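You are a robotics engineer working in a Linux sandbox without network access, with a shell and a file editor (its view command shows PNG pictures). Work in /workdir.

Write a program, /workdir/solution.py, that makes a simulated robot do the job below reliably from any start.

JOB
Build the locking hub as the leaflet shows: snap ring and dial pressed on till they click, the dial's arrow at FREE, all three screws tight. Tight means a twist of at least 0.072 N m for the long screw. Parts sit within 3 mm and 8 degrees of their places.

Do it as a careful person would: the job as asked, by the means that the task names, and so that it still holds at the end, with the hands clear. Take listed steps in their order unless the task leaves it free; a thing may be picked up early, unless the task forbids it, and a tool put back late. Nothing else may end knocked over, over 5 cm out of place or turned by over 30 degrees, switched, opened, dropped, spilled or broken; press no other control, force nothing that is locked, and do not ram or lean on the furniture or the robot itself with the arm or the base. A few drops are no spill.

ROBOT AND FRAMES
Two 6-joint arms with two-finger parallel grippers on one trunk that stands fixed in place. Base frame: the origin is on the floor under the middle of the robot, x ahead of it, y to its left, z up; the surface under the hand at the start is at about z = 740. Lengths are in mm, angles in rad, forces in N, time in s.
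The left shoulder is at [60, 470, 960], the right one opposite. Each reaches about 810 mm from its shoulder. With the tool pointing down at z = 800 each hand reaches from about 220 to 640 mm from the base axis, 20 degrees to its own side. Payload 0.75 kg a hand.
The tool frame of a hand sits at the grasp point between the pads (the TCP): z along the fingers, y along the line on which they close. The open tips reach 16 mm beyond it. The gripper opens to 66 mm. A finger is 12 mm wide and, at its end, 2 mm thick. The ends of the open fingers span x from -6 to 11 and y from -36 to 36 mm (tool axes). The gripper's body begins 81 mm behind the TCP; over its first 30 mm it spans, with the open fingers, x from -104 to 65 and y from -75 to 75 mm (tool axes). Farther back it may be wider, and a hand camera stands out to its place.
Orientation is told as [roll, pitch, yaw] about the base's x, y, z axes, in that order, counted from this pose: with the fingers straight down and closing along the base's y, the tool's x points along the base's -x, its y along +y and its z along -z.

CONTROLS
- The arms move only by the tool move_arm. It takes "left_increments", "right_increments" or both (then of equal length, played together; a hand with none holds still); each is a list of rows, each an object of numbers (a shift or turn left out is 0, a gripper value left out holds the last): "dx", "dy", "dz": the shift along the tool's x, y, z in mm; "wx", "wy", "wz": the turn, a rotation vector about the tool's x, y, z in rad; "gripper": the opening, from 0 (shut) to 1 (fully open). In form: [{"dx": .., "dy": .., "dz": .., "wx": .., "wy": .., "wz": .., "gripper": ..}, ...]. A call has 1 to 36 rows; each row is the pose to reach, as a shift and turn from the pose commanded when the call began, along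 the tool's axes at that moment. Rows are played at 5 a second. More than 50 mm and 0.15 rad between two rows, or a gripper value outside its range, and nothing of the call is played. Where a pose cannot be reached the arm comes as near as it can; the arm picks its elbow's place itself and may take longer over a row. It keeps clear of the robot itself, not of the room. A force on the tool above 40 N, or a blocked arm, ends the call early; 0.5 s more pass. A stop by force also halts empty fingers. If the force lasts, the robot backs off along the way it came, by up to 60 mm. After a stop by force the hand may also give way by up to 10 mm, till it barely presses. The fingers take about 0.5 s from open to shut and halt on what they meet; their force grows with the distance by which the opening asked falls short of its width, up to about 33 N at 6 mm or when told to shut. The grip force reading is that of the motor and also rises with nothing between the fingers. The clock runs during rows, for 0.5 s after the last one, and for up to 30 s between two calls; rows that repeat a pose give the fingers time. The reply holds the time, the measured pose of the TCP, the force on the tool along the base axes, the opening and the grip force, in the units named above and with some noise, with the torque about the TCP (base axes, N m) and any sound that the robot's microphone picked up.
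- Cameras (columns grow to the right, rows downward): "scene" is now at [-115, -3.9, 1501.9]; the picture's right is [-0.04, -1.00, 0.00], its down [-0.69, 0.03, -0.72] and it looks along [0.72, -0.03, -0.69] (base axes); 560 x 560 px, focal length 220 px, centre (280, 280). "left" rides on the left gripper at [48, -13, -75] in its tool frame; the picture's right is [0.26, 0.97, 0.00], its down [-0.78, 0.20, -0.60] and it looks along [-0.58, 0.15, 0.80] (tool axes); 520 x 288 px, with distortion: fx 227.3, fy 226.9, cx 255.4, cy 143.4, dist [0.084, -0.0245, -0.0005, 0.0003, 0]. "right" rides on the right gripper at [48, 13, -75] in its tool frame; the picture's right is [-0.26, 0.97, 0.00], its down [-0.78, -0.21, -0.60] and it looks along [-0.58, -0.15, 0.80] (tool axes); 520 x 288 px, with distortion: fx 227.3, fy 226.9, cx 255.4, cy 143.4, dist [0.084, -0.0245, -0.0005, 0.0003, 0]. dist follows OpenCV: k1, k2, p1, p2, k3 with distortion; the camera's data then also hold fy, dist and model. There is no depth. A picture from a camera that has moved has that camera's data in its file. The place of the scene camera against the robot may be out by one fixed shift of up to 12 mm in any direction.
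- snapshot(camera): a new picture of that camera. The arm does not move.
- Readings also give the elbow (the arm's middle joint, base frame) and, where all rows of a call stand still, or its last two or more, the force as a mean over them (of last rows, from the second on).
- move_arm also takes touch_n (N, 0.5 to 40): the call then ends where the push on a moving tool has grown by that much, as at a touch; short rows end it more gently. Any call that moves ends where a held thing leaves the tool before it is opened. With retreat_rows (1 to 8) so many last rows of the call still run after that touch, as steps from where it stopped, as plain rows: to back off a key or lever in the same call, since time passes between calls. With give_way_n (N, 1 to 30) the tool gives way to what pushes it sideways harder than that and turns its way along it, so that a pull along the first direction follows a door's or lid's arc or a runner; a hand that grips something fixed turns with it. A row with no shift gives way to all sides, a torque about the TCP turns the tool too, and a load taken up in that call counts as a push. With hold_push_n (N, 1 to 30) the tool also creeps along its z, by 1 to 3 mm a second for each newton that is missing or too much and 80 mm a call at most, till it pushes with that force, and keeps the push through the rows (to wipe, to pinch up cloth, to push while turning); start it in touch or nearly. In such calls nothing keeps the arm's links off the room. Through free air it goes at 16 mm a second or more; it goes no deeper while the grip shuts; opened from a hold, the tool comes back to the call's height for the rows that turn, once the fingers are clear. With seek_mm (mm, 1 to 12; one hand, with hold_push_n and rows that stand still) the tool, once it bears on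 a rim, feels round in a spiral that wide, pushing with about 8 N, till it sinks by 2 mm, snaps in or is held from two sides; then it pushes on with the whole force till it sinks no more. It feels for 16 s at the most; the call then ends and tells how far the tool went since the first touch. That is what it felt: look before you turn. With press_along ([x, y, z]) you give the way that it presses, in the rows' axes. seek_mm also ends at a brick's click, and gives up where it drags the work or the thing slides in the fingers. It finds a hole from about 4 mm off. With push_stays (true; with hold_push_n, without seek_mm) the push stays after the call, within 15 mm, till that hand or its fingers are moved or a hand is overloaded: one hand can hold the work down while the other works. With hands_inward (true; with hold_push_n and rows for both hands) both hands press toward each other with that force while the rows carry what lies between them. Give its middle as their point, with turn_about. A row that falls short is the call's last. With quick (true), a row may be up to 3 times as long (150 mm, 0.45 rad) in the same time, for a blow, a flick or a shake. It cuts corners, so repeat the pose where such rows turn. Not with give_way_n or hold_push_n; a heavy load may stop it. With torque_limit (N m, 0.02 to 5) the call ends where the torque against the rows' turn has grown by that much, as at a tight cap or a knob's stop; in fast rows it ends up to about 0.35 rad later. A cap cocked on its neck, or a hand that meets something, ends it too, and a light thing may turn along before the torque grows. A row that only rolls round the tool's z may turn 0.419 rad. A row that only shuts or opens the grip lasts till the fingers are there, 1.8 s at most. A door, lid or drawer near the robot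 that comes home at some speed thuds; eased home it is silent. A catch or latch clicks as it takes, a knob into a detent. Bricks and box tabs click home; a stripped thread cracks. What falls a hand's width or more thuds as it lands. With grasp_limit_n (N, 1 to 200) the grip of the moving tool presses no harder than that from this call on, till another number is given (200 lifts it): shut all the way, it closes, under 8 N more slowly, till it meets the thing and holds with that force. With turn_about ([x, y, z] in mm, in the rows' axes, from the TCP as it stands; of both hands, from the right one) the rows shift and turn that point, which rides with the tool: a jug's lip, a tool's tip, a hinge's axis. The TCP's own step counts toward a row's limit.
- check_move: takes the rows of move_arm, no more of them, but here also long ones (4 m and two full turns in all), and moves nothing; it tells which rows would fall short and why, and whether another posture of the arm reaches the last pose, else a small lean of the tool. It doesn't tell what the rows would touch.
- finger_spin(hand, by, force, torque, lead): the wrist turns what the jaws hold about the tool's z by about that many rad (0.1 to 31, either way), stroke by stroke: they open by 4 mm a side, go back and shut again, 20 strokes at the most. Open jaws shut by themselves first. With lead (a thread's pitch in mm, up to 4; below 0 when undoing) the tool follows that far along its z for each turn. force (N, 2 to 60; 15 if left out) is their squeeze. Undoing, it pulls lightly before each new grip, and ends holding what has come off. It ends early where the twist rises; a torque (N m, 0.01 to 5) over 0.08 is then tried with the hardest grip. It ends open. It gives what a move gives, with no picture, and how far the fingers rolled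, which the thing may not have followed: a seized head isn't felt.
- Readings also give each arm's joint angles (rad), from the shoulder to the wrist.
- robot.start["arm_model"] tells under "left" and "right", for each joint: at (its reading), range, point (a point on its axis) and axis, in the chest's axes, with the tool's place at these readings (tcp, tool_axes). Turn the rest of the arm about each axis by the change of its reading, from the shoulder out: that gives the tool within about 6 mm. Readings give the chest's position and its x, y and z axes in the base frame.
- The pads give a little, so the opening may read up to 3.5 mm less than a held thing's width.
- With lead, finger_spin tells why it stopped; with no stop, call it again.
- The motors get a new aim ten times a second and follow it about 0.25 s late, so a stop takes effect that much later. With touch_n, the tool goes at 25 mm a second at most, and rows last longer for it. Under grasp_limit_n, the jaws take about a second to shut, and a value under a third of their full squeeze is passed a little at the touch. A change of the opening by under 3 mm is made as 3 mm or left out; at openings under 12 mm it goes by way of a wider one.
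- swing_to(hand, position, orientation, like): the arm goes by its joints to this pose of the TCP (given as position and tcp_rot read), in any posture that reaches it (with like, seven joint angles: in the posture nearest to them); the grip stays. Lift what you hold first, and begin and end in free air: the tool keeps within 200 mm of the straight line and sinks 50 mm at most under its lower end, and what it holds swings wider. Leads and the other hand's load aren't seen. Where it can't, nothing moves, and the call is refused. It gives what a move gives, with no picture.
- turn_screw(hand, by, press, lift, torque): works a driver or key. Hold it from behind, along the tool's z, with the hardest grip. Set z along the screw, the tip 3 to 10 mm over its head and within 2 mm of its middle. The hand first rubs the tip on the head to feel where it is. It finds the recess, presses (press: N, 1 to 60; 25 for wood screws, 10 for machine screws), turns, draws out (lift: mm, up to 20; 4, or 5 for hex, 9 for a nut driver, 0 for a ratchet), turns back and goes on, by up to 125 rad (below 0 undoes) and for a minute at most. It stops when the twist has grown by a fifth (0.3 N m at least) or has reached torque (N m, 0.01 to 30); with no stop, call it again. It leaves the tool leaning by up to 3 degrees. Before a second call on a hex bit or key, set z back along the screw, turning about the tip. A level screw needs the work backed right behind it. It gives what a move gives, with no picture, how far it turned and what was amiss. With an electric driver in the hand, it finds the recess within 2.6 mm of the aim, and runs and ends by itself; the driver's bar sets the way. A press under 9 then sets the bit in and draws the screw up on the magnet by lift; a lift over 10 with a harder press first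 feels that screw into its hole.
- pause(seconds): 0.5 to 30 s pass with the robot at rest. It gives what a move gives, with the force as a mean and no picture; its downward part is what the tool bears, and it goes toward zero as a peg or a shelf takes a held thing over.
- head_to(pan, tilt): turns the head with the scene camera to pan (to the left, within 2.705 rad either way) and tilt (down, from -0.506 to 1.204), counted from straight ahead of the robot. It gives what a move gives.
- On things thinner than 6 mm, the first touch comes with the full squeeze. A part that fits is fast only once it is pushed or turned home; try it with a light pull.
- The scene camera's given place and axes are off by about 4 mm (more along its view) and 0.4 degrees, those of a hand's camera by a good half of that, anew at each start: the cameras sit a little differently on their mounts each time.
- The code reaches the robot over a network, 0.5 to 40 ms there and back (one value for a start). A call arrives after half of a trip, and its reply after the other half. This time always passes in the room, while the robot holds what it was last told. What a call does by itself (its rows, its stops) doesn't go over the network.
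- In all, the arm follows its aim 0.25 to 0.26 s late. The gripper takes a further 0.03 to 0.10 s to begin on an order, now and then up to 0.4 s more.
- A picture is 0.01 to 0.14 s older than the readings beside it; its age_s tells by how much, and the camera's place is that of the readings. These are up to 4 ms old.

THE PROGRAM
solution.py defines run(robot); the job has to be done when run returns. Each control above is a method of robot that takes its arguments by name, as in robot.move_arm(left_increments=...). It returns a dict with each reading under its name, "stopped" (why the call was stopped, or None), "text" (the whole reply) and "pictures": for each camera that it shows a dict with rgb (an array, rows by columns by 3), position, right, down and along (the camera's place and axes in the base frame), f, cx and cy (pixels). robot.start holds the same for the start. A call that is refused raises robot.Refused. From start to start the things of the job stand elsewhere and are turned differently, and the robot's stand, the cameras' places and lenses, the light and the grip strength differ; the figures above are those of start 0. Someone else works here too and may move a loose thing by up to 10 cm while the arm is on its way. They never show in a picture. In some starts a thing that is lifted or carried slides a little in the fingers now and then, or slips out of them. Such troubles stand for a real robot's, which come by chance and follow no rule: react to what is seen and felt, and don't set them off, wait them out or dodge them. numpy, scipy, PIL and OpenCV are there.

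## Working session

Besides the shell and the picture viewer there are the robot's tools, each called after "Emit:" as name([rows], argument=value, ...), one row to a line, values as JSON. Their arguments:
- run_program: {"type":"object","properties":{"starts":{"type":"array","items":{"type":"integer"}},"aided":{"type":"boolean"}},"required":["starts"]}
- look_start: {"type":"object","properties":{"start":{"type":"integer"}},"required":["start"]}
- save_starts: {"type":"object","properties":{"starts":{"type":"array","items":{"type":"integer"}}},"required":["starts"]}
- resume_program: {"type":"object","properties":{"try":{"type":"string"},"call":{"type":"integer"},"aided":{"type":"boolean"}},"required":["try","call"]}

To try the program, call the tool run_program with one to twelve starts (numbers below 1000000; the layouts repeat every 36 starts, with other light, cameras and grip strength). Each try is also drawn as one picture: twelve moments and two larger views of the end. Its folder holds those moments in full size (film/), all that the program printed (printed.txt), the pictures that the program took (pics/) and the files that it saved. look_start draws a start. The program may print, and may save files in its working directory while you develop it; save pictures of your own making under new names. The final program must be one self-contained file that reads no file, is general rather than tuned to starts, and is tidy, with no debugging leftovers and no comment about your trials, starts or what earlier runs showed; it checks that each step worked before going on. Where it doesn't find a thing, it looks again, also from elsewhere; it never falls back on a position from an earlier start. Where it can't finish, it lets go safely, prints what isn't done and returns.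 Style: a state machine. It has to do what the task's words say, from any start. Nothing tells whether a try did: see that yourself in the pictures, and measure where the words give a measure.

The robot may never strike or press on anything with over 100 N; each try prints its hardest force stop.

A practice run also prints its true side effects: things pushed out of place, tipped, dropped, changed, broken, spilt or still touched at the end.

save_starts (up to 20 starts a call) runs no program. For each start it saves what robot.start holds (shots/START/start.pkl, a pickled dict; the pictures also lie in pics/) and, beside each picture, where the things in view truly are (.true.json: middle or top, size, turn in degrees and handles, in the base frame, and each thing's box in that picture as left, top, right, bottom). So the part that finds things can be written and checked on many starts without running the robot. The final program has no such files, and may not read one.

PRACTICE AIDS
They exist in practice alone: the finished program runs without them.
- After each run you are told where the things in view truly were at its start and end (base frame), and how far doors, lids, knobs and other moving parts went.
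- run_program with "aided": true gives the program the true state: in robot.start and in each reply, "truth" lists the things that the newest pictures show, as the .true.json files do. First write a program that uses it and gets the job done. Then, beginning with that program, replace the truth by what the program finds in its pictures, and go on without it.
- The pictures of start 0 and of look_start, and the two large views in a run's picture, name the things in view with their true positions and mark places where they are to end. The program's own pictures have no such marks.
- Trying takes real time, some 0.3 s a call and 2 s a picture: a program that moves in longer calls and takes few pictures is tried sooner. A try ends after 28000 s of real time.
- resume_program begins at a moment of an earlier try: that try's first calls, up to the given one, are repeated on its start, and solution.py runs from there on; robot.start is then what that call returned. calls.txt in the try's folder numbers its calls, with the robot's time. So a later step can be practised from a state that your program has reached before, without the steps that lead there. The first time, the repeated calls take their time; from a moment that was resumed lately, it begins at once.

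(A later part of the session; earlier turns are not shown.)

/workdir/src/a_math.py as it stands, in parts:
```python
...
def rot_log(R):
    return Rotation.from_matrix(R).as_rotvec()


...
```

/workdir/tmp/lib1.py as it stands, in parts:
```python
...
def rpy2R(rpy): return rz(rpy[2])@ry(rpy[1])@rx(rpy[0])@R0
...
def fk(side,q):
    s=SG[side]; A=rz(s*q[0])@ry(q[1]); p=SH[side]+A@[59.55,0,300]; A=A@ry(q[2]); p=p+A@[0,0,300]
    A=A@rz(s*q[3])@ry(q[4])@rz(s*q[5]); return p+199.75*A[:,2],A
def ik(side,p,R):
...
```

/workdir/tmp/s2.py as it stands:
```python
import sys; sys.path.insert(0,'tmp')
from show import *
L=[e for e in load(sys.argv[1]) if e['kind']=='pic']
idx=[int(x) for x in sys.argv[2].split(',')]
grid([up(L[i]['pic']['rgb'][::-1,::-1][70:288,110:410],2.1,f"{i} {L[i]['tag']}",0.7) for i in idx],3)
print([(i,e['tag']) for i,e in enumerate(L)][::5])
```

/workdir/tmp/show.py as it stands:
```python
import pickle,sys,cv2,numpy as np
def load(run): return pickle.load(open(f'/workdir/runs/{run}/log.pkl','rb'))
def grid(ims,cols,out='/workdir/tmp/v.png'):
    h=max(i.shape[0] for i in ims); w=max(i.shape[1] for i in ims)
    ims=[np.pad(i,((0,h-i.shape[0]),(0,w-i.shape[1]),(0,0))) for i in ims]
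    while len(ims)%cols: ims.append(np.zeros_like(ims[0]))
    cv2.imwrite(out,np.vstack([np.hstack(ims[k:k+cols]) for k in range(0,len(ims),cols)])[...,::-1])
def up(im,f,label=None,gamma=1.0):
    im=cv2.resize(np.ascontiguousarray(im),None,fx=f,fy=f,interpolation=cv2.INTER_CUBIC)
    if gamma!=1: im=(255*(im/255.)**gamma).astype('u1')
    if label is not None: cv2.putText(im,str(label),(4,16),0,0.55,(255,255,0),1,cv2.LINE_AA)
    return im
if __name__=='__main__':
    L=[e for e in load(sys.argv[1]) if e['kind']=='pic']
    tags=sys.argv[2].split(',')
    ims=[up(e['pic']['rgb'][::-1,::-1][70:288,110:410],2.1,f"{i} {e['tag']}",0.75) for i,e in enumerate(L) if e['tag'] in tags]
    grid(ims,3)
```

```bash
cd /workdir; cat shots/0/pics/*scene*.true.json | head -c 5000; echo; cat runs/007_start12/calls.txt | head -20
```

```text
{"time_s": 0.0, "things": [{"name": "dowel pin", "centre": [429.0, 261.0, 765.0], "size": [8.0, 8.0, 26.0], "yaw": 70.0, "tilt": 0, "foot_top_z": [752.0, 778.0]}, {"name": "bronze thrust washer", "centre": [386.0, 173.0, 766.0], "size": [38.0, 38.0, 4.0], "yaw": -90.0, "tilt": 0, "foot_top_z": [764.0, 768.0], "box": [225, 324, 235, 333]}, {"name": "drive gear", "centre": [331.0, 19.0, 750.0], "size": [38.0, 37.0, 20.0], "yaw": -38.0, "tilt": 0, "foot_top_z": [740.0, 760.0], "box": [265, 336, 275, 347]}, {"name": "return spring", "centre": [363.0, 305.0, 753.0], "size": [49.0, 49.0, 26.0], "yaw": -169.0, "tilt": 0, "foot_top_z": [740.0, 766.0], "box": [188, 329, 203, 344]}, {"name": "hub body", "centre": [412.0, -252.0, 757.0], "size": [90.0, 90.0, 34.0], "yaw": -100.0, "tilt": 0, "foot_top_z": [740.0, 774.0], "box": [325, 309, 349, 332]}, {"name": "clutch ring", "centre": [359.0, -393.0, 747.0], "size": [67.0, 59.0, 14.0], "yaw": 104.0, "tilt":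 0, "foot_top_z": [740.0, 754.0], "box": [367, 324, 383, 339]}, {"name": "nylon cam", "centre": [481.0, -543.0, 753.0], "size": [54.0, 54.0, 26.0], "yaw": -22.0, "tilt": 0, "foot_top_z": [740.0, 766.0], "box": [392, 301, 406, 311]}, {"name": "hub cover", "centre": [598.0, -135.0, 750.0], "size": [90.0, 90.0, 20.0], "yaw": -37.0, "tilt": 0, "foot_top_z": [740.0, 760.0], "box": [293, 281, 312, 298]}, {"name": "snap ring", "centre": [381.0, 103.0, 767.0], "size": [28.0, 28.0, 6.0], "yaw": -90.0, "tilt": 0, "foot_top_z": [764.0, 770.0], "box": [244, 325, 252, 332]}, {"name": "long screw", "centre": [627.0, 186.0, 784.0], "size": [9.0, 9.0, 64.0], "yaw": -76.0, "tilt": 0, "foot_top_z": [752.0, 816.0]}, {"name": "long screw", "centre": [637.0, 148.0, 784.0], "size": [9.0, 9.0, 64.0], "yaw": -76.0, "tilt": 0, "foot_top_z": [752.0, 816.0]}, {"name": "long screw", "centre": [647.0, 109.0, 784.0], "size": [9.0, 9.0, 64.0], "yaw": -76.0, "tilt": 0, "foot_top_z": [752.0, 816.0]}, {"name": "hub dial", "centre": [506.0, -432.0, 752.0], "size": [53.0, 53.0, 25.0], "yaw": -170.0, "tilt": 0, "foot_top_z": [740.0, 765.0], "box": [365, 296, 378, 308]}, {"name": "gear board", "centre": [421.0, 163.0, 753.0], "size": [200.0, 150.0, 27.0], "yaw": -90.0, "tilt": 0, "foot_top_z": [740.0, 767.0], "box": [206, 308, 260, 341]}, {"name": "long screw holder", "centre": [637.0, 148.0, 766.0], "size": [140.0, 60.0, 52.0], "yaw": -76.0, "tilt": 0, "foot_top_z": [740.0, 792.0], "box": [227, 275, 258, 294]}]}
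1 2.1 s move_arm
2 4.5 s move_arm
3 4.5 s snapshot
4 8.1 s move_arm
5 9.2 s move_arm
6 9.2 s snapshot
7 10.5 s move_arm
8 10.5 s snapshot
9 11.8 s move_arm
10 11.8 s snapshot
11 15.0 s move_arm
12 15.0 s snapshot
13 20.1 s move_arm
14 20.1 s snapshot
15 21.2 s move_arm
16 24.1 s move_arm
17 25.2 s move_arm
18 25.2 s snapshot
19 27.1 s move_arm
20 27.1 s snapshot
```

```bash
cd /workdir; python3 tmp/s2.py 007_start12 0,5,10,15,20,25,30,35,40,45,50,55; ls runs/003_start0/pics runs/004_start16/pics runs/005_start2/pics | head -60
```

```text
[(0, 'base'), (5, 'hub dial'), (10, 'hub body'), (15, 'nylon cam'), (20, 'clutch ring'), (25, 'hub cover'), (30, 'stubby screwdriver'), (35, 'drive gear'), (40, 'snap ring'), (45, 'bronze thrust washer'), (50, 'long screw'), (55, 'dowel pin')]
runs/003_start0/pics:
000_left.json
000_left.png
000_right.json
000_right.png
000_scene.json
000_scene.png
003_right.json
003_right.png
006_right.json
006_right.png
008_right.json
008_right.png
010_right.json
010_right.png
012_right.json
012_right.png
015_right.json
015_right.png
017_right.json
017_right.png

runs/004_start16/pics:
000_left.json
000_left.png
000_right.json
000_right.png
000_scene.json
000_scene.png
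003_scene.json
003_scene.png

runs/005_start2/pics:
000_left.json
000_left.png
000_right.json
000_right.png
000_scene.json
000_scene.png
003_left.json
003_left.png
006_left.json
006_left.png
008_left.json
008_left.png
010_left.json
010_left.png
012_left.json
012_left.png
014_left.json
014_left.png
017_left.json
017_left.png
019_left.json
019_left.png
021_left.json
021_left.png
023_left.json
023_left.png
028_right.json
```

View /workdir/tmp/v.png

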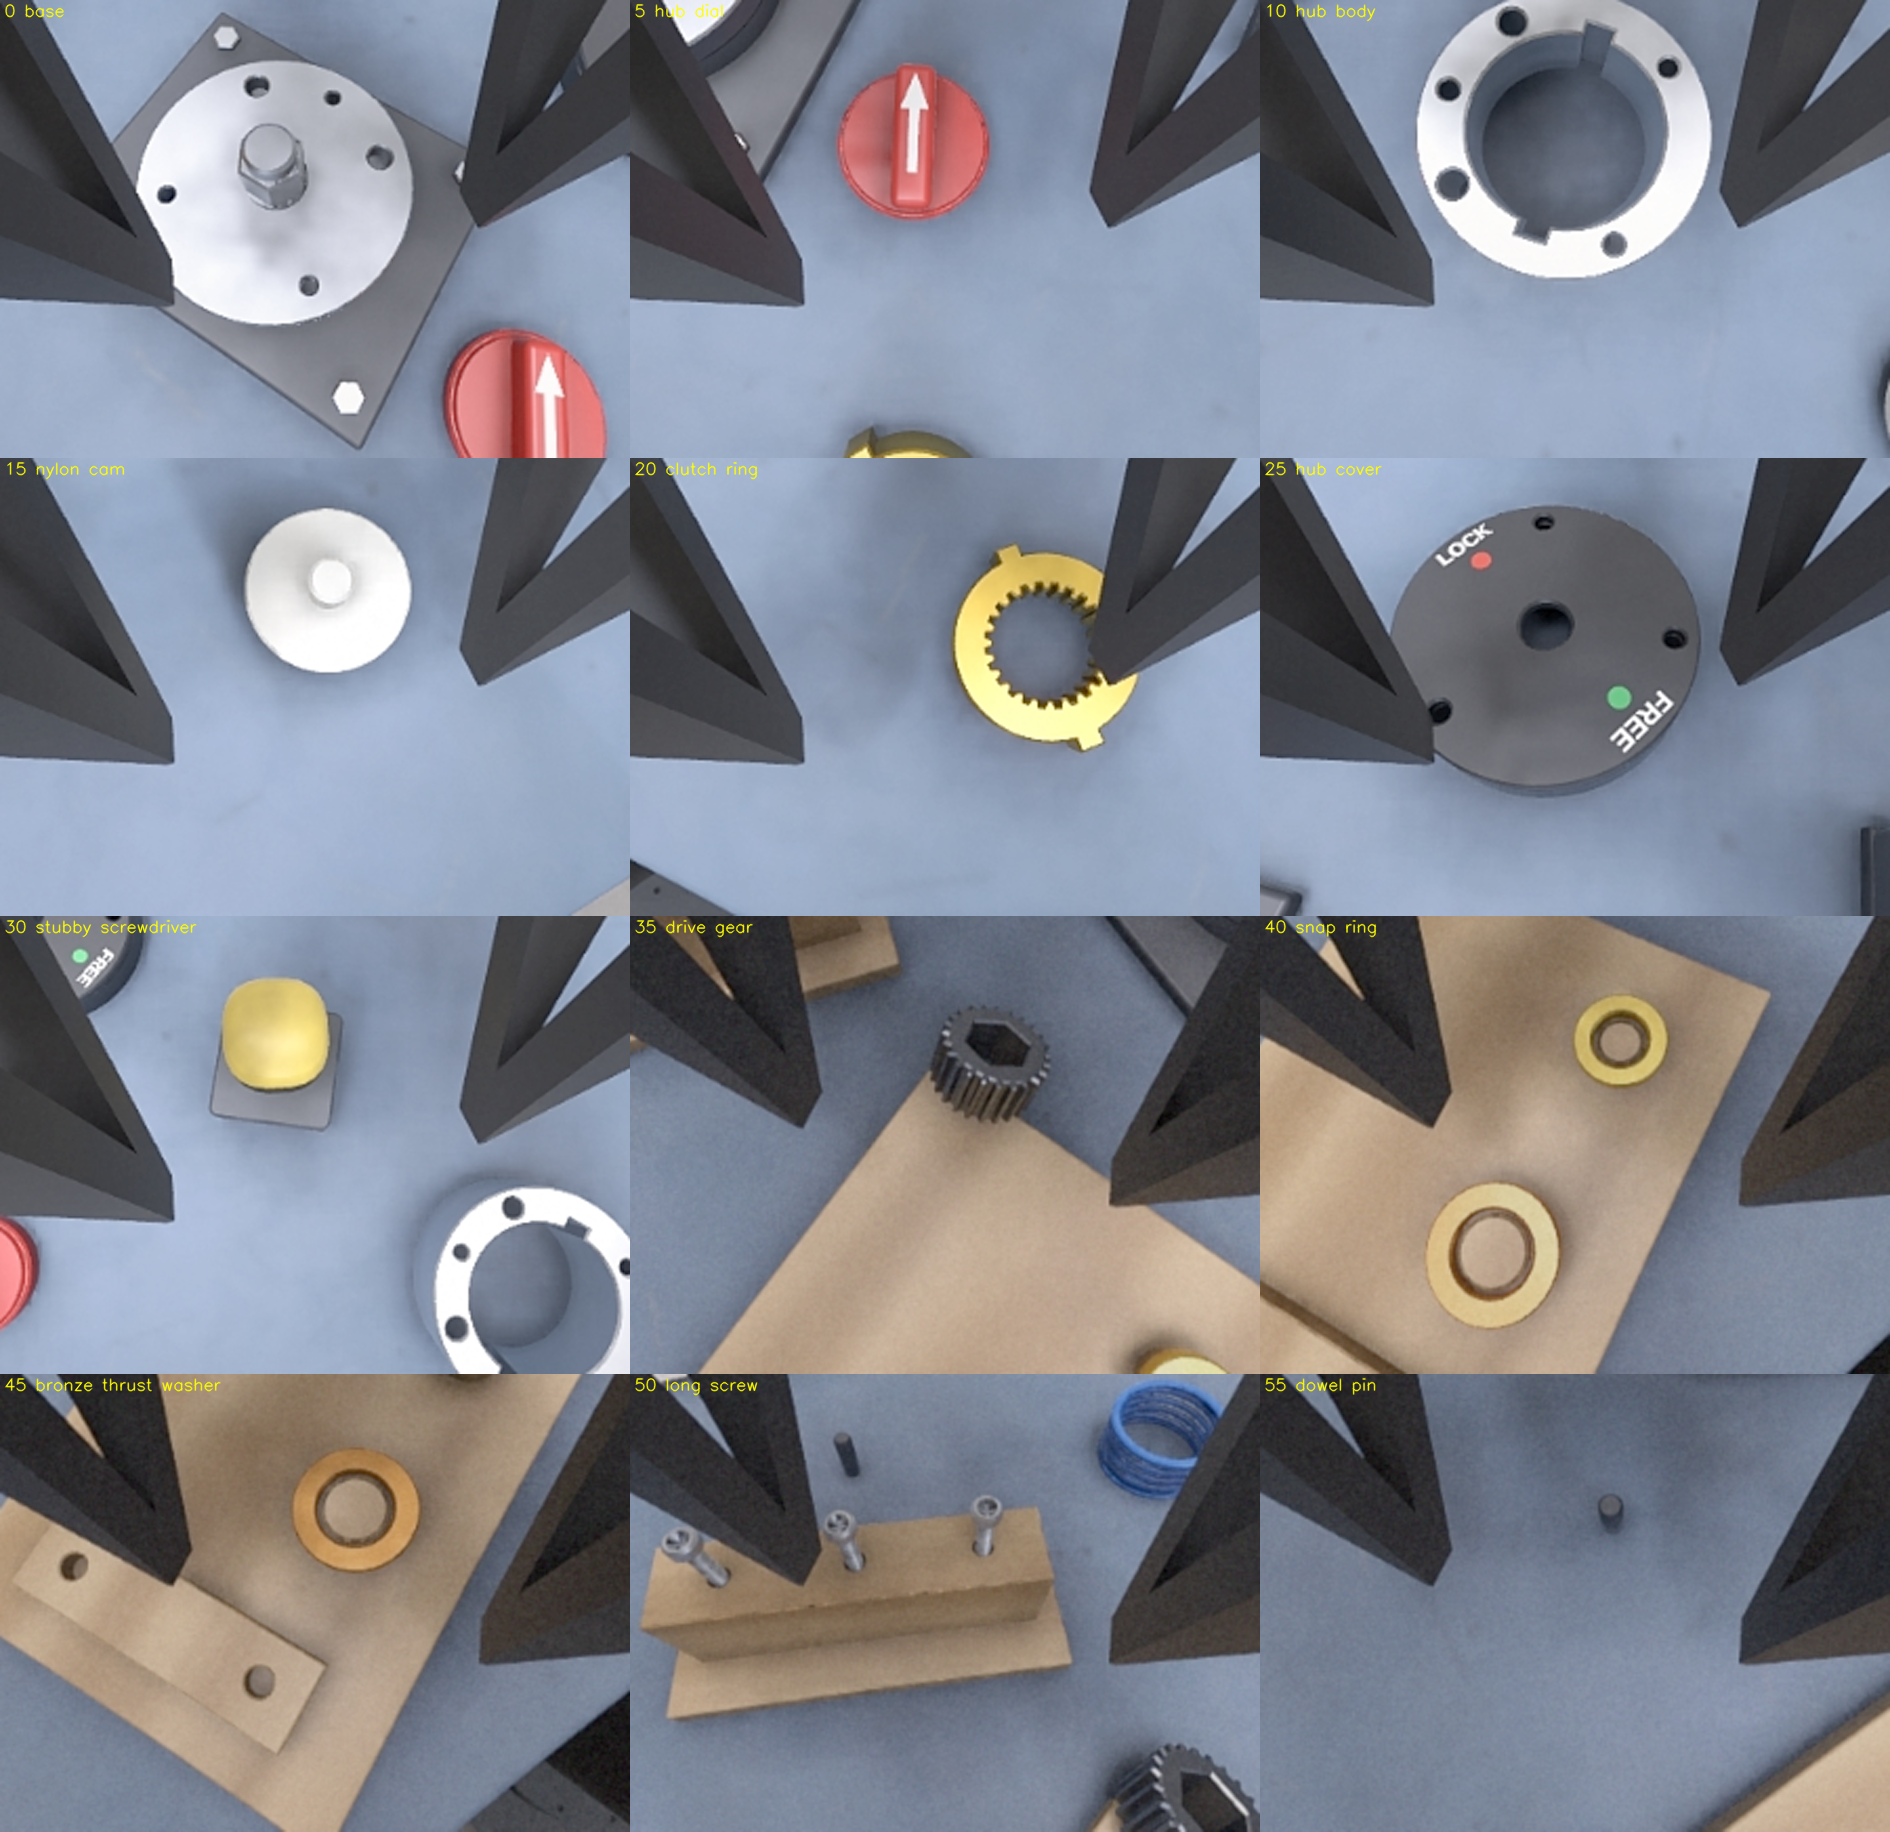

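```bash
cd /workdir; cat tmp/rect.py; python3 - <<'E'
import sys; sys.path.insert(0,'tmp')
from show import *
import glob
fs=sorted(glob.glob('runs/003_start0/pics/0*_right.png'))[1:]
grid([up(cv2.imread(f)[::-1,::-1,::-1],1.8,f[-13:]) for f in fs],2)
E
```

```text
import sys; sys.path.insert(0,'/workdir/tmp')
from show import *
def projw(c,P):
    d=P-c['position']; x=d@c['right'];y=d@c['down'];z=d@c['along']; x=x/z;y=y/z
    k1,k2,p1,p2,_=c['dist']; r=x*x+y*y; g=1+k1*r+k2*r*r
    return c['cx']+c['f']*(x*g+2*p1*x*y+p2*(r+2*x*x)), c['cy']+c['fy']*(y*g+p1*(r+2*y*y)+2*p2*x*y)
if __name__=='__main__':
    L=[e for e in load('007_start12') if e['kind']=='pic']
    ims=[]
    for i in (0,1):
        c=L[i]['pic']; print({k:v for k,v in c.items() if k!='rgb'})
        xs=np.arange(530,370,-0.2); ys=np.arange(10,-150,-0.2); X,Y=np.meshgrid(xs,ys,indexing='ij')
        u,v=projw(c,np.stack([X,Y,np.full_like(X,766)],-1))
        ims.append(cv2.remap(c['rgb'],u.astype('f4'),v.astype('f4'),cv2.INTER_CUBIC))
    ims.append(cv2.resize(L[1]['pic']['rgb'][110:190,170:250],None,fx=10,fy=10,interpolation=cv2.INTER_NEAREST))
    grid(ims[:2],2)
```

View /workdir/tmp/v.png

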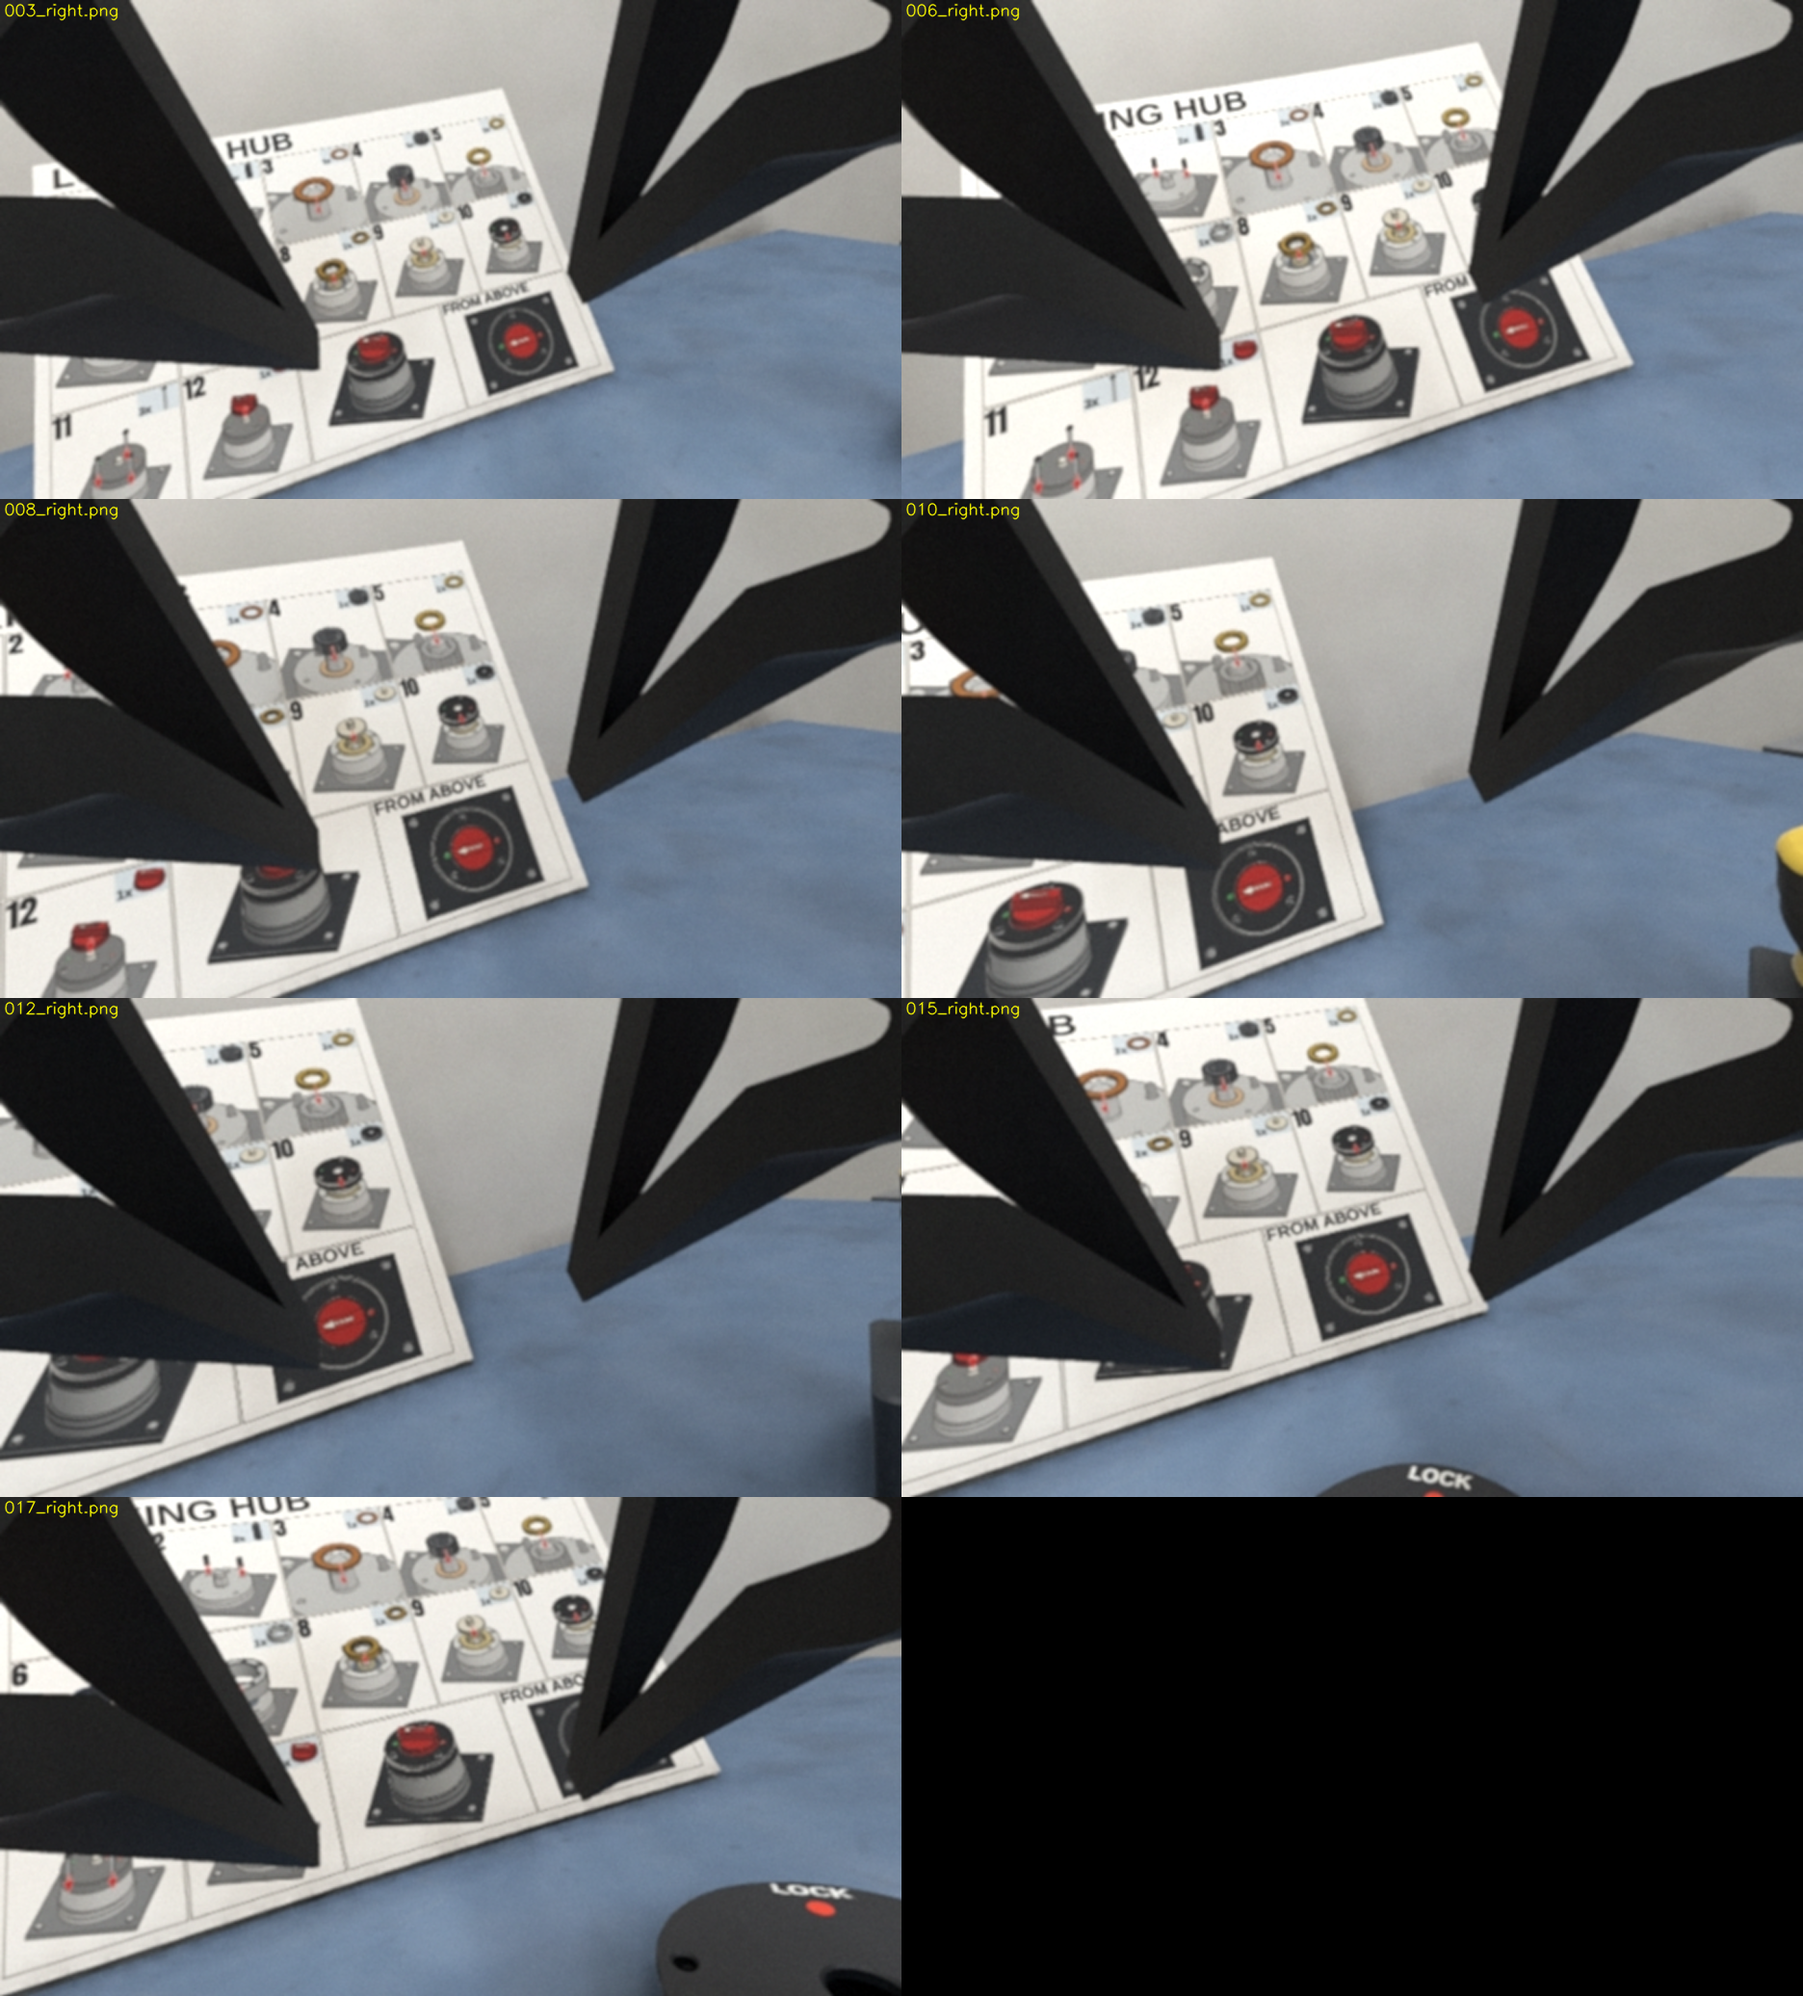

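```bash
cd /workdir; cat tmp/e6.py; python3 - <<'E'
import pickle,numpy as np
np.set_printoptions(precision=3,suppress=True,linewidth=170)
F=pickle.load(open('runs/010_start8/fric.pkl','rb'))
print(type(F),len(F)); print(F[0])
import sys; sys.path.insert(0,'tmp')
from show import *
L=load('008_start8'); m=[e for e in L if e['kind']=='move']; print(len(m)); print(m[5]['reply']['text'])
E
```

```text
def run(robot):
    a=Arm(robot,'right'); b=Arm(robot,'left')
    a.go([300,-350,1000],R0); b.go([330,400,1000],R0)
    out={}
    for arm in (a,b):
        p=np.array([470,0,900.]); h=arm.heading(p); R=tool(h,0.4)
        arm.go(p,R); q0=ik(arm.side,p,R); rec=[]
        def rd(): return ik(arm.side,*arm.meas())
        def put(qs,**kw):
            r=arm.play([fk(arm.side,q) for q in qs],**kw); rec.append(np.r_[qs[-1]-q0,rd()-q0,r[arm.side+'_wrist_force'],r['t']])
        d=0
        for st,n in ((0.004,12),(-0.004,24),(0.004,18),(0,3),(0.001,8),(-0.02,4),(0.02,4),(0,3)):
            for k in range(n): d+=st; put([q0+d])
        band=np.array([.004,.02,-.015,.012,-.01,.014])
        for rep in range(8):
            d=[0.01,-0.01,0,0.003][rep%4]
            put([q0+d+band*1.8*(0.8**k)*(-1)**(k+rep//4) for k in range(12)]+[q0+d])
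        for rep in range(8):
            d=[0.01,-0.01,0,0.003][rep%4]
            put([q0+d+band*1.6*(0.85**k)*(-1)**(k//2+rep//4) for k in range(20)]+[q0+d])
        out[arm.side]=np.array(rec); pickle.dump(out,open("fric.pkl","wb"))
        arm.go([330,-400*SG[arm.side],1000],R0)
    pickle.dump(out,open('fric.pkl','wb'))
<class 'dict'> 2Traceback (most recent call last):
  File "<stdin>", line 4, in <module>
KeyError: 0
```

```bash
cd /workdir; cat > tmp/k2.py <<'E'
import sys; sys.path.insert(0,'tmp')
from show import *
import lib1
exec(open('src/a_math.py').read())
np.set_printoptions(precision=3,suppress=True,linewidth=170)
L=load('008_start8'); m=[e for e in L if e['kind']=='move']; print(len(m)); print(m[5]['reply']['text'])
def jac(side,q):
    p,R=lib1.fk(side,q); J=np.zeros((6,6))
    for j in range(6):
        d=np.eye(6)[j]*1e-5; p2,R2=lib1.fk(side,q+d); J[:3,j]=(p2-p)/1e-5/1000; J[3:,j]=rot_log(R2@R.T)/1e-5
    return J
for side in ('right','left'):
    E=[];T=[]
    for e in m:
        if e['side']!=side or e['qc'] is None: continue
        r=e['reply']; q=lib1.ik(side,np.array(r[side+'_position']),lib1.rpy2R(r[side+'_tcp_rot']))
        if q is None: continue
        W=np.r_[r[side+'_wrist_force'],r[side+'_ft_torque']]
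        E.append(q-e['qc']); T.append(jac(side,q).T@W)
    E=np.array(E);T=np.array(T); print(side,len(E))
    for j in range(6):
        A=np.c_[E[:,j],np.ones(len(E))]; x=np.linalg.lstsq(A,T[:,j],rcond=None)[0]
        print(j,x,'res',np.std(T[:,j]-A@x).round(3),'sd tau',T[:,j].std().round(3),'err pct',np.percentile(E[:,j],[5,25,50,75,95]))
E
python3 tmp/k2.py
```

```text
106
t: 16.0
left_position: [329.8, 399.6, 998.7]
left_tcp_rot: [0.0, 0.007, 0.004]
left_wrist_force: [3.3, 0.1, 0.1]
left_ft_torque: [0.02, 0.05, 0.02]
left_gripper_width: 66.0
left_finger_force: 0.1
left_joint angles: [0.253, -0.236, 0.0, 2.033, 0.003, 1.351, 0.255]
left_elbow: [48.0, 473.1, 1266.0]
right_position: [388.8, -5.1, 825.0]
right_tcp_rot: [-0.012, -0.473, 0.469]
right_wrist_force: [5.5, 8.1, -2.3]
right_ft_torque: [-0.12, 0.09, -0.06]
right_gripper_width: 66.0
right_finger_force: 0.1
right_joint angles: [1.045, 0.677, 0.0, 1.431, -0.424, 0.679, 0.862]
right_elbow: [177.1, -266.8, 1156.8]
right joints allow a turn about the tool's z of: [2.094, -3.84]
chest position: [-0.1, 0.1, 960.0]
chest axes: [[1.0, 0.0, 0.0], [0.0, 1.0, 0.0], [0.0, 0.0, 1.0]]
head pan, tilt: [-0.044, 0.908]
right 53
0 [-26.687  -0.033] res 0.416 sd tau 0.421 err pct [-0.004 -0.001 -0.     0.001  0.003]
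1 [25.804  0.124] res 0.931 sd tau 1.001 err pct [-0.01  -0.008 -0.     0.021  0.028]
2 [86.129 -0.191] res 1.608 sd tau 1.786 err pct [-0.013 -0.008 -0.002  0.008  0.012]
3 [-1.235 -0.032] res 0.117 sd tau 0.117 err pct [-0.011 -0.002  0.002  0.006  0.01 ]
4 [-22.216  -0.146] res 1.377 sd tau 1.384 err pct [-0.01  -0.003  0.001  0.006  0.01 ]
5 [ 1.693 -0.005] res 0.032 sd tau 0.035 err pct [-0.008 -0.004 -0.     0.002  0.021]
left 53
0 [22.643  0.016] res 0.432 sd tau 0.436 err pct [-0.006 -0.004 -0.002  0.     0.002]
1 [17.335 -0.   ] res 0.788 sd tau 0.828 err pct [-0.005 -0.001  0.005  0.029  0.034]
2 [71.778  0.273] res 1.635 sd tau 1.759 err pct [-0.021 -0.012 -0.005  0.001  0.008]
3 [10.105 -0.014] res 0.131 sd tau 0.14 err pct [-0.011 -0.006 -0.003 -0.001  0.005]
4 [-9.401 -0.095] res 1.377 sd tau 1.379 err pct [-0.008 -0.001  0.005  0.009  0.015]
5 [0.231 0.002] res 0.029 sd tau 0.029 err pct [-0.007 -0.002  0.001  0.003  0.009]
```

```bash
cd /workdir; cat > tmp/s3.py <<'E'
import sys; sys.path.insert(0,'tmp')
from show import *
L=[e for e in load(sys.argv[1]) if e['kind']=='pic']
idx=[int(x) for x in sys.argv[2].split(',')]
grid([up(L[i]['pic']['rgb'][::-1,::-1][90:270,170:350],2.6,f"{i} {L[i]['tag']}",0.7) for i in idx],4)
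E
python3 tmp/s3.py 007_start12 1,2,3,4,6,7,16,17,26,27,28,11; cat tmp/base1.py | head -30
```

```text
import sys; sys.path.insert(0,'/workdir/tmp')
from show import *
exec(open('/workdir/tmp/vis0.py').read())
from scipy.optimize import least_squares
from scipy.sparse import lil_matrix
np.set_printoptions(precision=3,suppress=True,linewidth=170)
D=dict(R=45.,rs=36.,a1=2.27,a2=-2.27,hs=3.,rd=36.,d1=.785,d2=-.785,hd=4.8,px=55.,py=65.,pz=-20.,bx=46.,by=56.,bz=-17.,br=4.7,top=32.,rt=7.2)
def model(D):
    E=[circle(D['R'],0,-1,n=120)]
    for a in (0,D['a1'],D['a2']): E.append(circle(D['hs'],0,1,polar(D['rs'],a),n=16))
    for a in (D['d1'],D['d2']): E.append(circle(D['hd'],0,1,polar(D['rd'],a),n=20))
    c=np.array([[1,1],[-1,1],[-1,-1],[1,-1]])
    for k in range(4):
        a,b=c[k]*[D['px'],D['py']],c[(k+1)%4]*[D['px'],D['py']]; d=np.r_[b-a,0]
        E.append(segment([*(a*.97+b*.03),D['pz']],[*(b*.97+a*.03),D['pz']],unit(np.cross(d,UP)),1,30))
        E.append(circle(D['br'],D['bz'],-1,c[k]*[D['bx'],D['by']],n=18))
    E.append(circle(D['rt'],D['top'],0,n=20))
    return np.vstack(E)
SOL=[(0,0,44.5,0,-22,-0.3),(0,0,12,0,0,24),(0,0,8.5,0,0,29)]
def visible(E,eye):
    plate=(abs(E[:,2]-D['pz'])<1e-6)
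    return ~(plate&(((eye-E[:,:3])*E[:,6:9]).sum(1)>0))
def mod(eye):
    E=model(D); return E[visible(E,eye)],SOL
if __name__=='__main__':
    data=[]
    for run,c in (('008_start8',(452,30,768)),('007_start12',(447,-65,768))):
        L=[e for e in load(run) if e['kind']=='pic']; M={}
        for side in ('right','left'):
            e=[e for e in L if e['side']==side and e['width']>60][-1]; M[side],f=fit_mount(Picture(e['pic']),side,e['width']); print(side,f['score'],untwist(inv(mount0(side))@M[side]))
```

View /workdir/tmp/v.png

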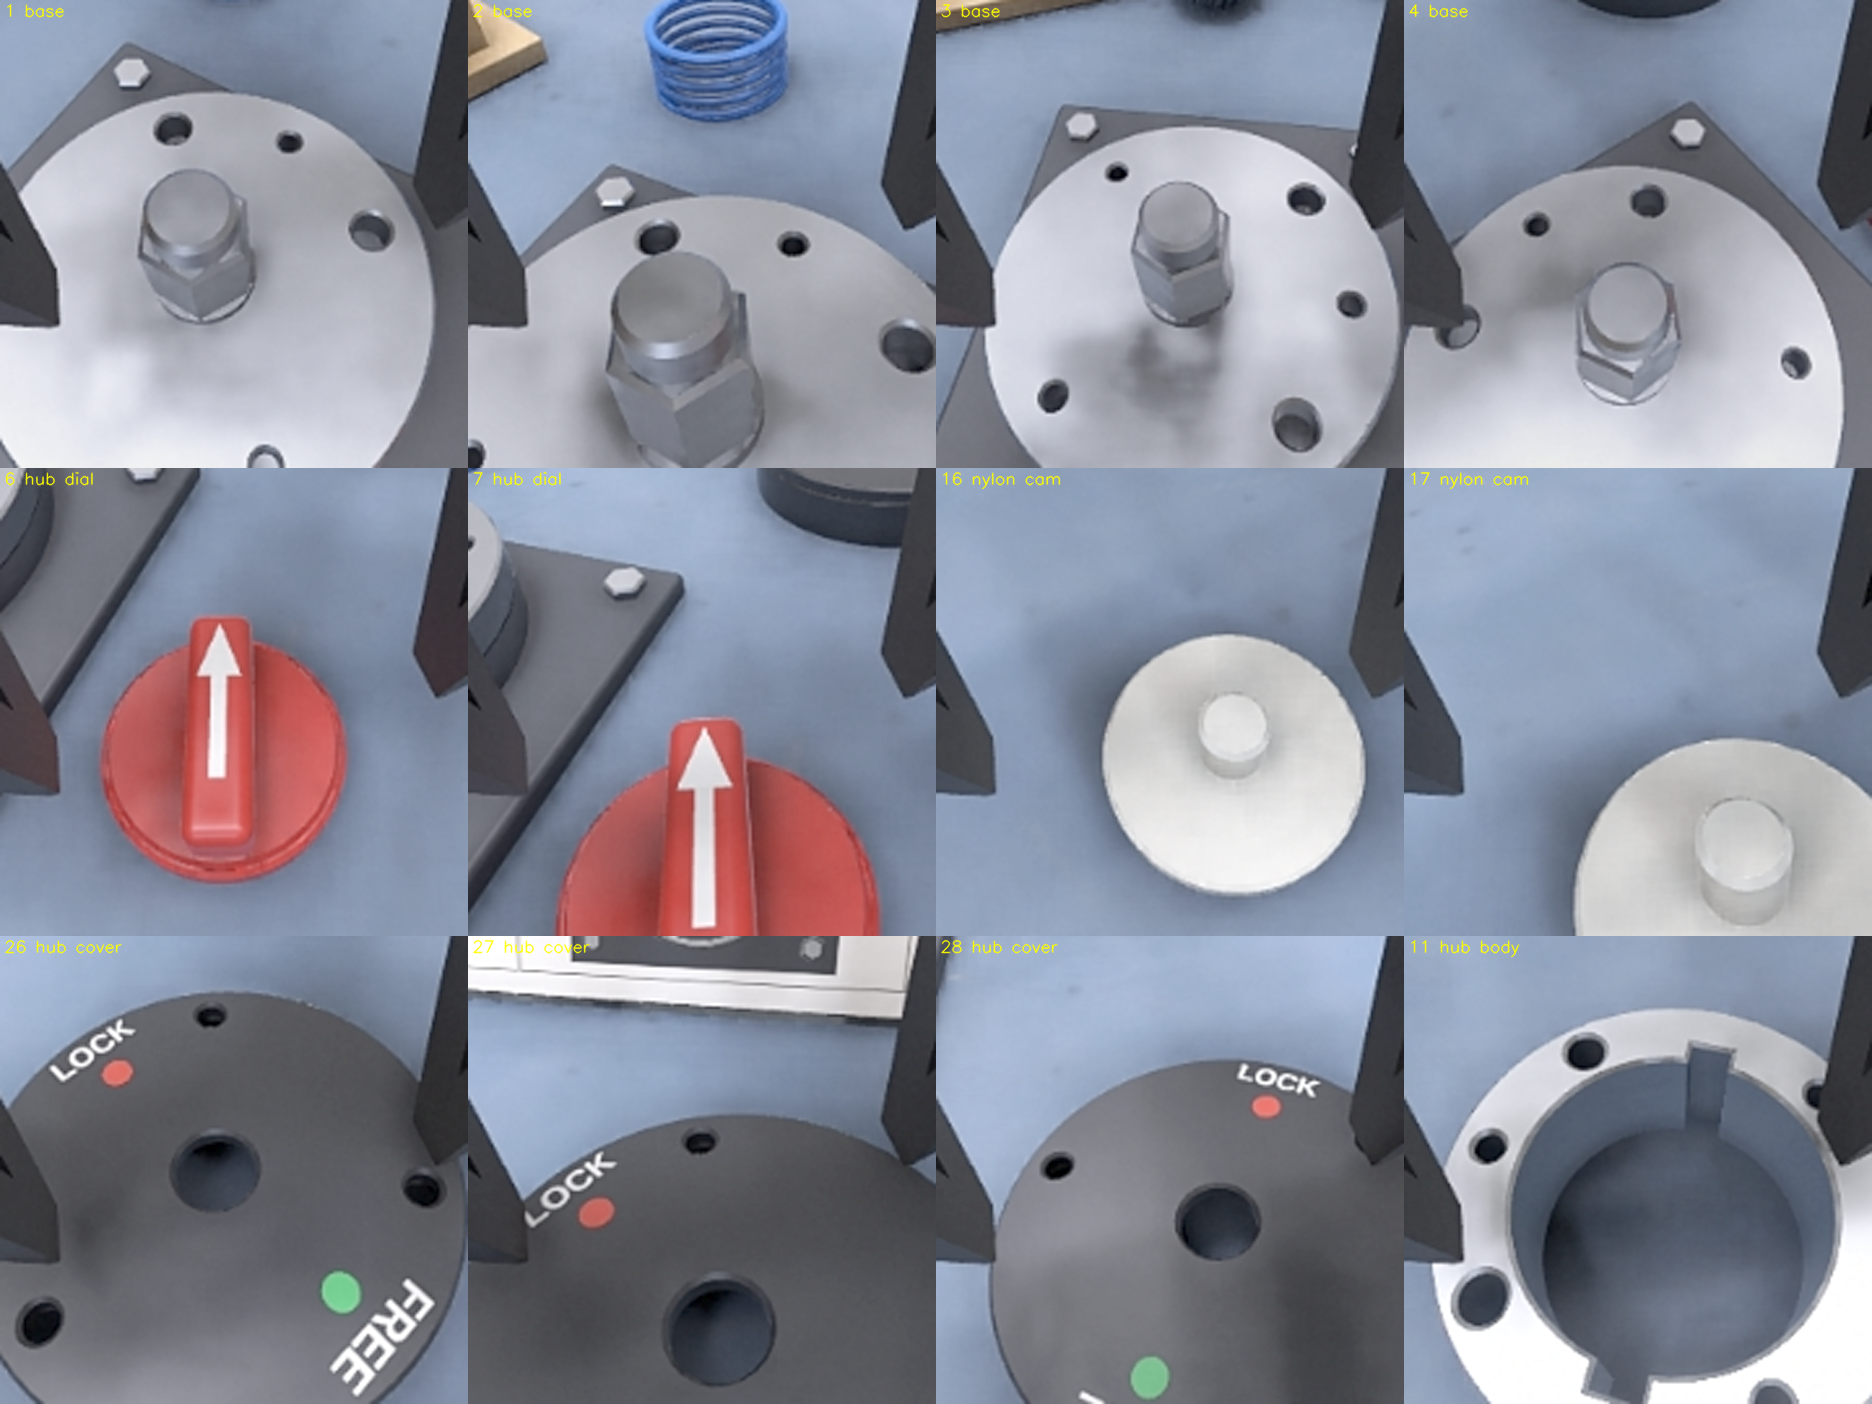

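```bash
cd /workdir; python3 tmp/kin1.py 2>&1 | grep -v '^ \[' | head -40; python3 -c "
import pickle; D,data=pickle.load(open('tmp/base2.pkl','rb')); print({k:round(v*1.064,2) for k,v in D.items()})" 2>&1 | tail -1; python3 - <<'E'
import sys; sys.path.insert(0,'/workdir/tmp')
exec(open('/workdir/tmp/vis0.py').read())
import pickle
D,data=pickle.load(open('/workdir/tmp/base2.pkl','rb')); print({k:round(float(v*1.064),2) for k,v in D.items()})
E
```

```text
right offs rms [0.4  0.24 0.29 0.17 0.25 0.15] 
  off(crad) [ 0.15  0.02 -0.11  0.46  0.81  4.21] comp [-0. -0. -0. -0. -0. -0.] back [-0. -0. -0.  0.  0. -0.] 
  mount [-0.  0. -0. -0.  0.  0.] base [442.54  35.76  -0.02   5.9  768.01]
right offs+grav rms [0.38 0.25 0.33 0.13 0.22 0.13] 
  off(crad) [ 0.18 -0.19  0.96  0.46  0.79  4.25] comp [-0.    0.07 -0.45  0.47  0.75 -0.  ] back [-0.  0.  0.  0. -0. -0.] 
  mount [-0.  0. -0.  0.  0. -0.] base [442.87  36.49  -0.02   6.17 766.79]
right +back rms [0.36 0.24 0.29 0.13 0.21 0.13] 
  off(crad) [ 0.18 -0.09  0.64  0.45  0.76  4.26] comp [ 0.    0.06 -0.34  0.5   0.91 -0.  ] back [ 0.01 -0.02 -0.01  0.01  0.02  0.06] 
  mount [-0.  0. -0. -0.  0.  0.] base [442.91  36.48  -0.02   6.21 766.6 ]
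right +mount rms [0.31 0.15 0.28 0.14 0.21 0.13] 
  off(crad) [ 0.18  0.33 -0.2   0.47  0.6   4.24] comp [-0.    0.01 -0.07  0.94  1.32  0.  ] back [ 0.01 -0.03 -0.01  0.04  0.02  0.06] 
  mount [ 0.34 -0.02  1.1  -0.03  0.09  0.14] base [442.79  36.76  -0.02   5.78 766.  ]
cmd-q (crad)
[[ 0.25  0.86  1.   -1.   -1.11  0.8   0.    7.54  3.22 -0.    0.48  0.  ]
left offs rms [0.39 0.47 0.47 0.28 0.3  0.16] 
  off(crad) [ 0.74 -0.1  -0.38 -2.    1.1   0.87] comp [ 0. -0.  0.  0.  0.  0.] back [-0.  0.  0. -0.  0.  0.] 
  mount [ 0. -0. -0. -0. -0.  0.] base [443.91  35.7    0.08   6.22 768.97]
left offs+grav rms [0.33 0.39 0.54 0.24 0.25 0.15] 
  off(crad) [ 0.67  1.17 -0.18 -2.01  1.07  0.78] comp [ 0.   -0.05 -0.29  0.94  0.73 -0.  ] back [ 0. -0.  0.  0. -0.  0.] 
  mount [ 0.  0.  0.  0. -0.  0.] base [445.09  34.95   0.07   6.66 765.94]
left +back rms [0.32 0.38 0.54 0.24 0.25 0.15] 
  off(crad) [ 0.69  1.1  -0.11 -2.01  1.07  0.81] comp [ 0.   -0.05 -0.3   0.93  0.77 -0.  ] back [ 0.02  0.01  0.01 -0.01 -0.03  0.01] 
  mount [ 0.  0.  0.  0. -0. -0.] base [444.97  34.9    0.08   6.68 766.04]
left +mount rms [0.28 0.33 0.48 0.22 0.26 0.15] 
  off(crad) [ 0.79  1.38  0.03 -2.08  1.04  0.94] comp [-0.   -0.07 -0.35  1.32  1.25 -0.  ] back [0.02 0.02 0.03 0.01 0.01 0.01] 
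  mount [-0.11 -0.44  2.03  0.03 -0.13 -0.12] base [444.67  34.43   0.09   5.93 764.66]
cmd-q (crad)
[[ 0.42  0.14 -0.05  0.14 -0.62  0.47  0.    7.96  3.28  0.18  0.1   0.  ]
AttributeError: Can't get attribute 'Picture' on <module '__main__' (<class '_frozen_importlib.BuiltinImporter'>)>
{'R': 47.88, 'rs': 37.57, 'a1': 2.42, 'a2': -2.42, 'hs': 2.49, 'rd': 37.41, 'd1': 0.84, 'd2': -0.84, 'hd': 3.95, 'px': 58.3, 'py': 70.33, 'pz': -22.97, 'bx': 46.13, 'by': 58.1, 'bz': -17.96, 'br': 4.92, 'top': 32.77, 'rt': 7.01}
```

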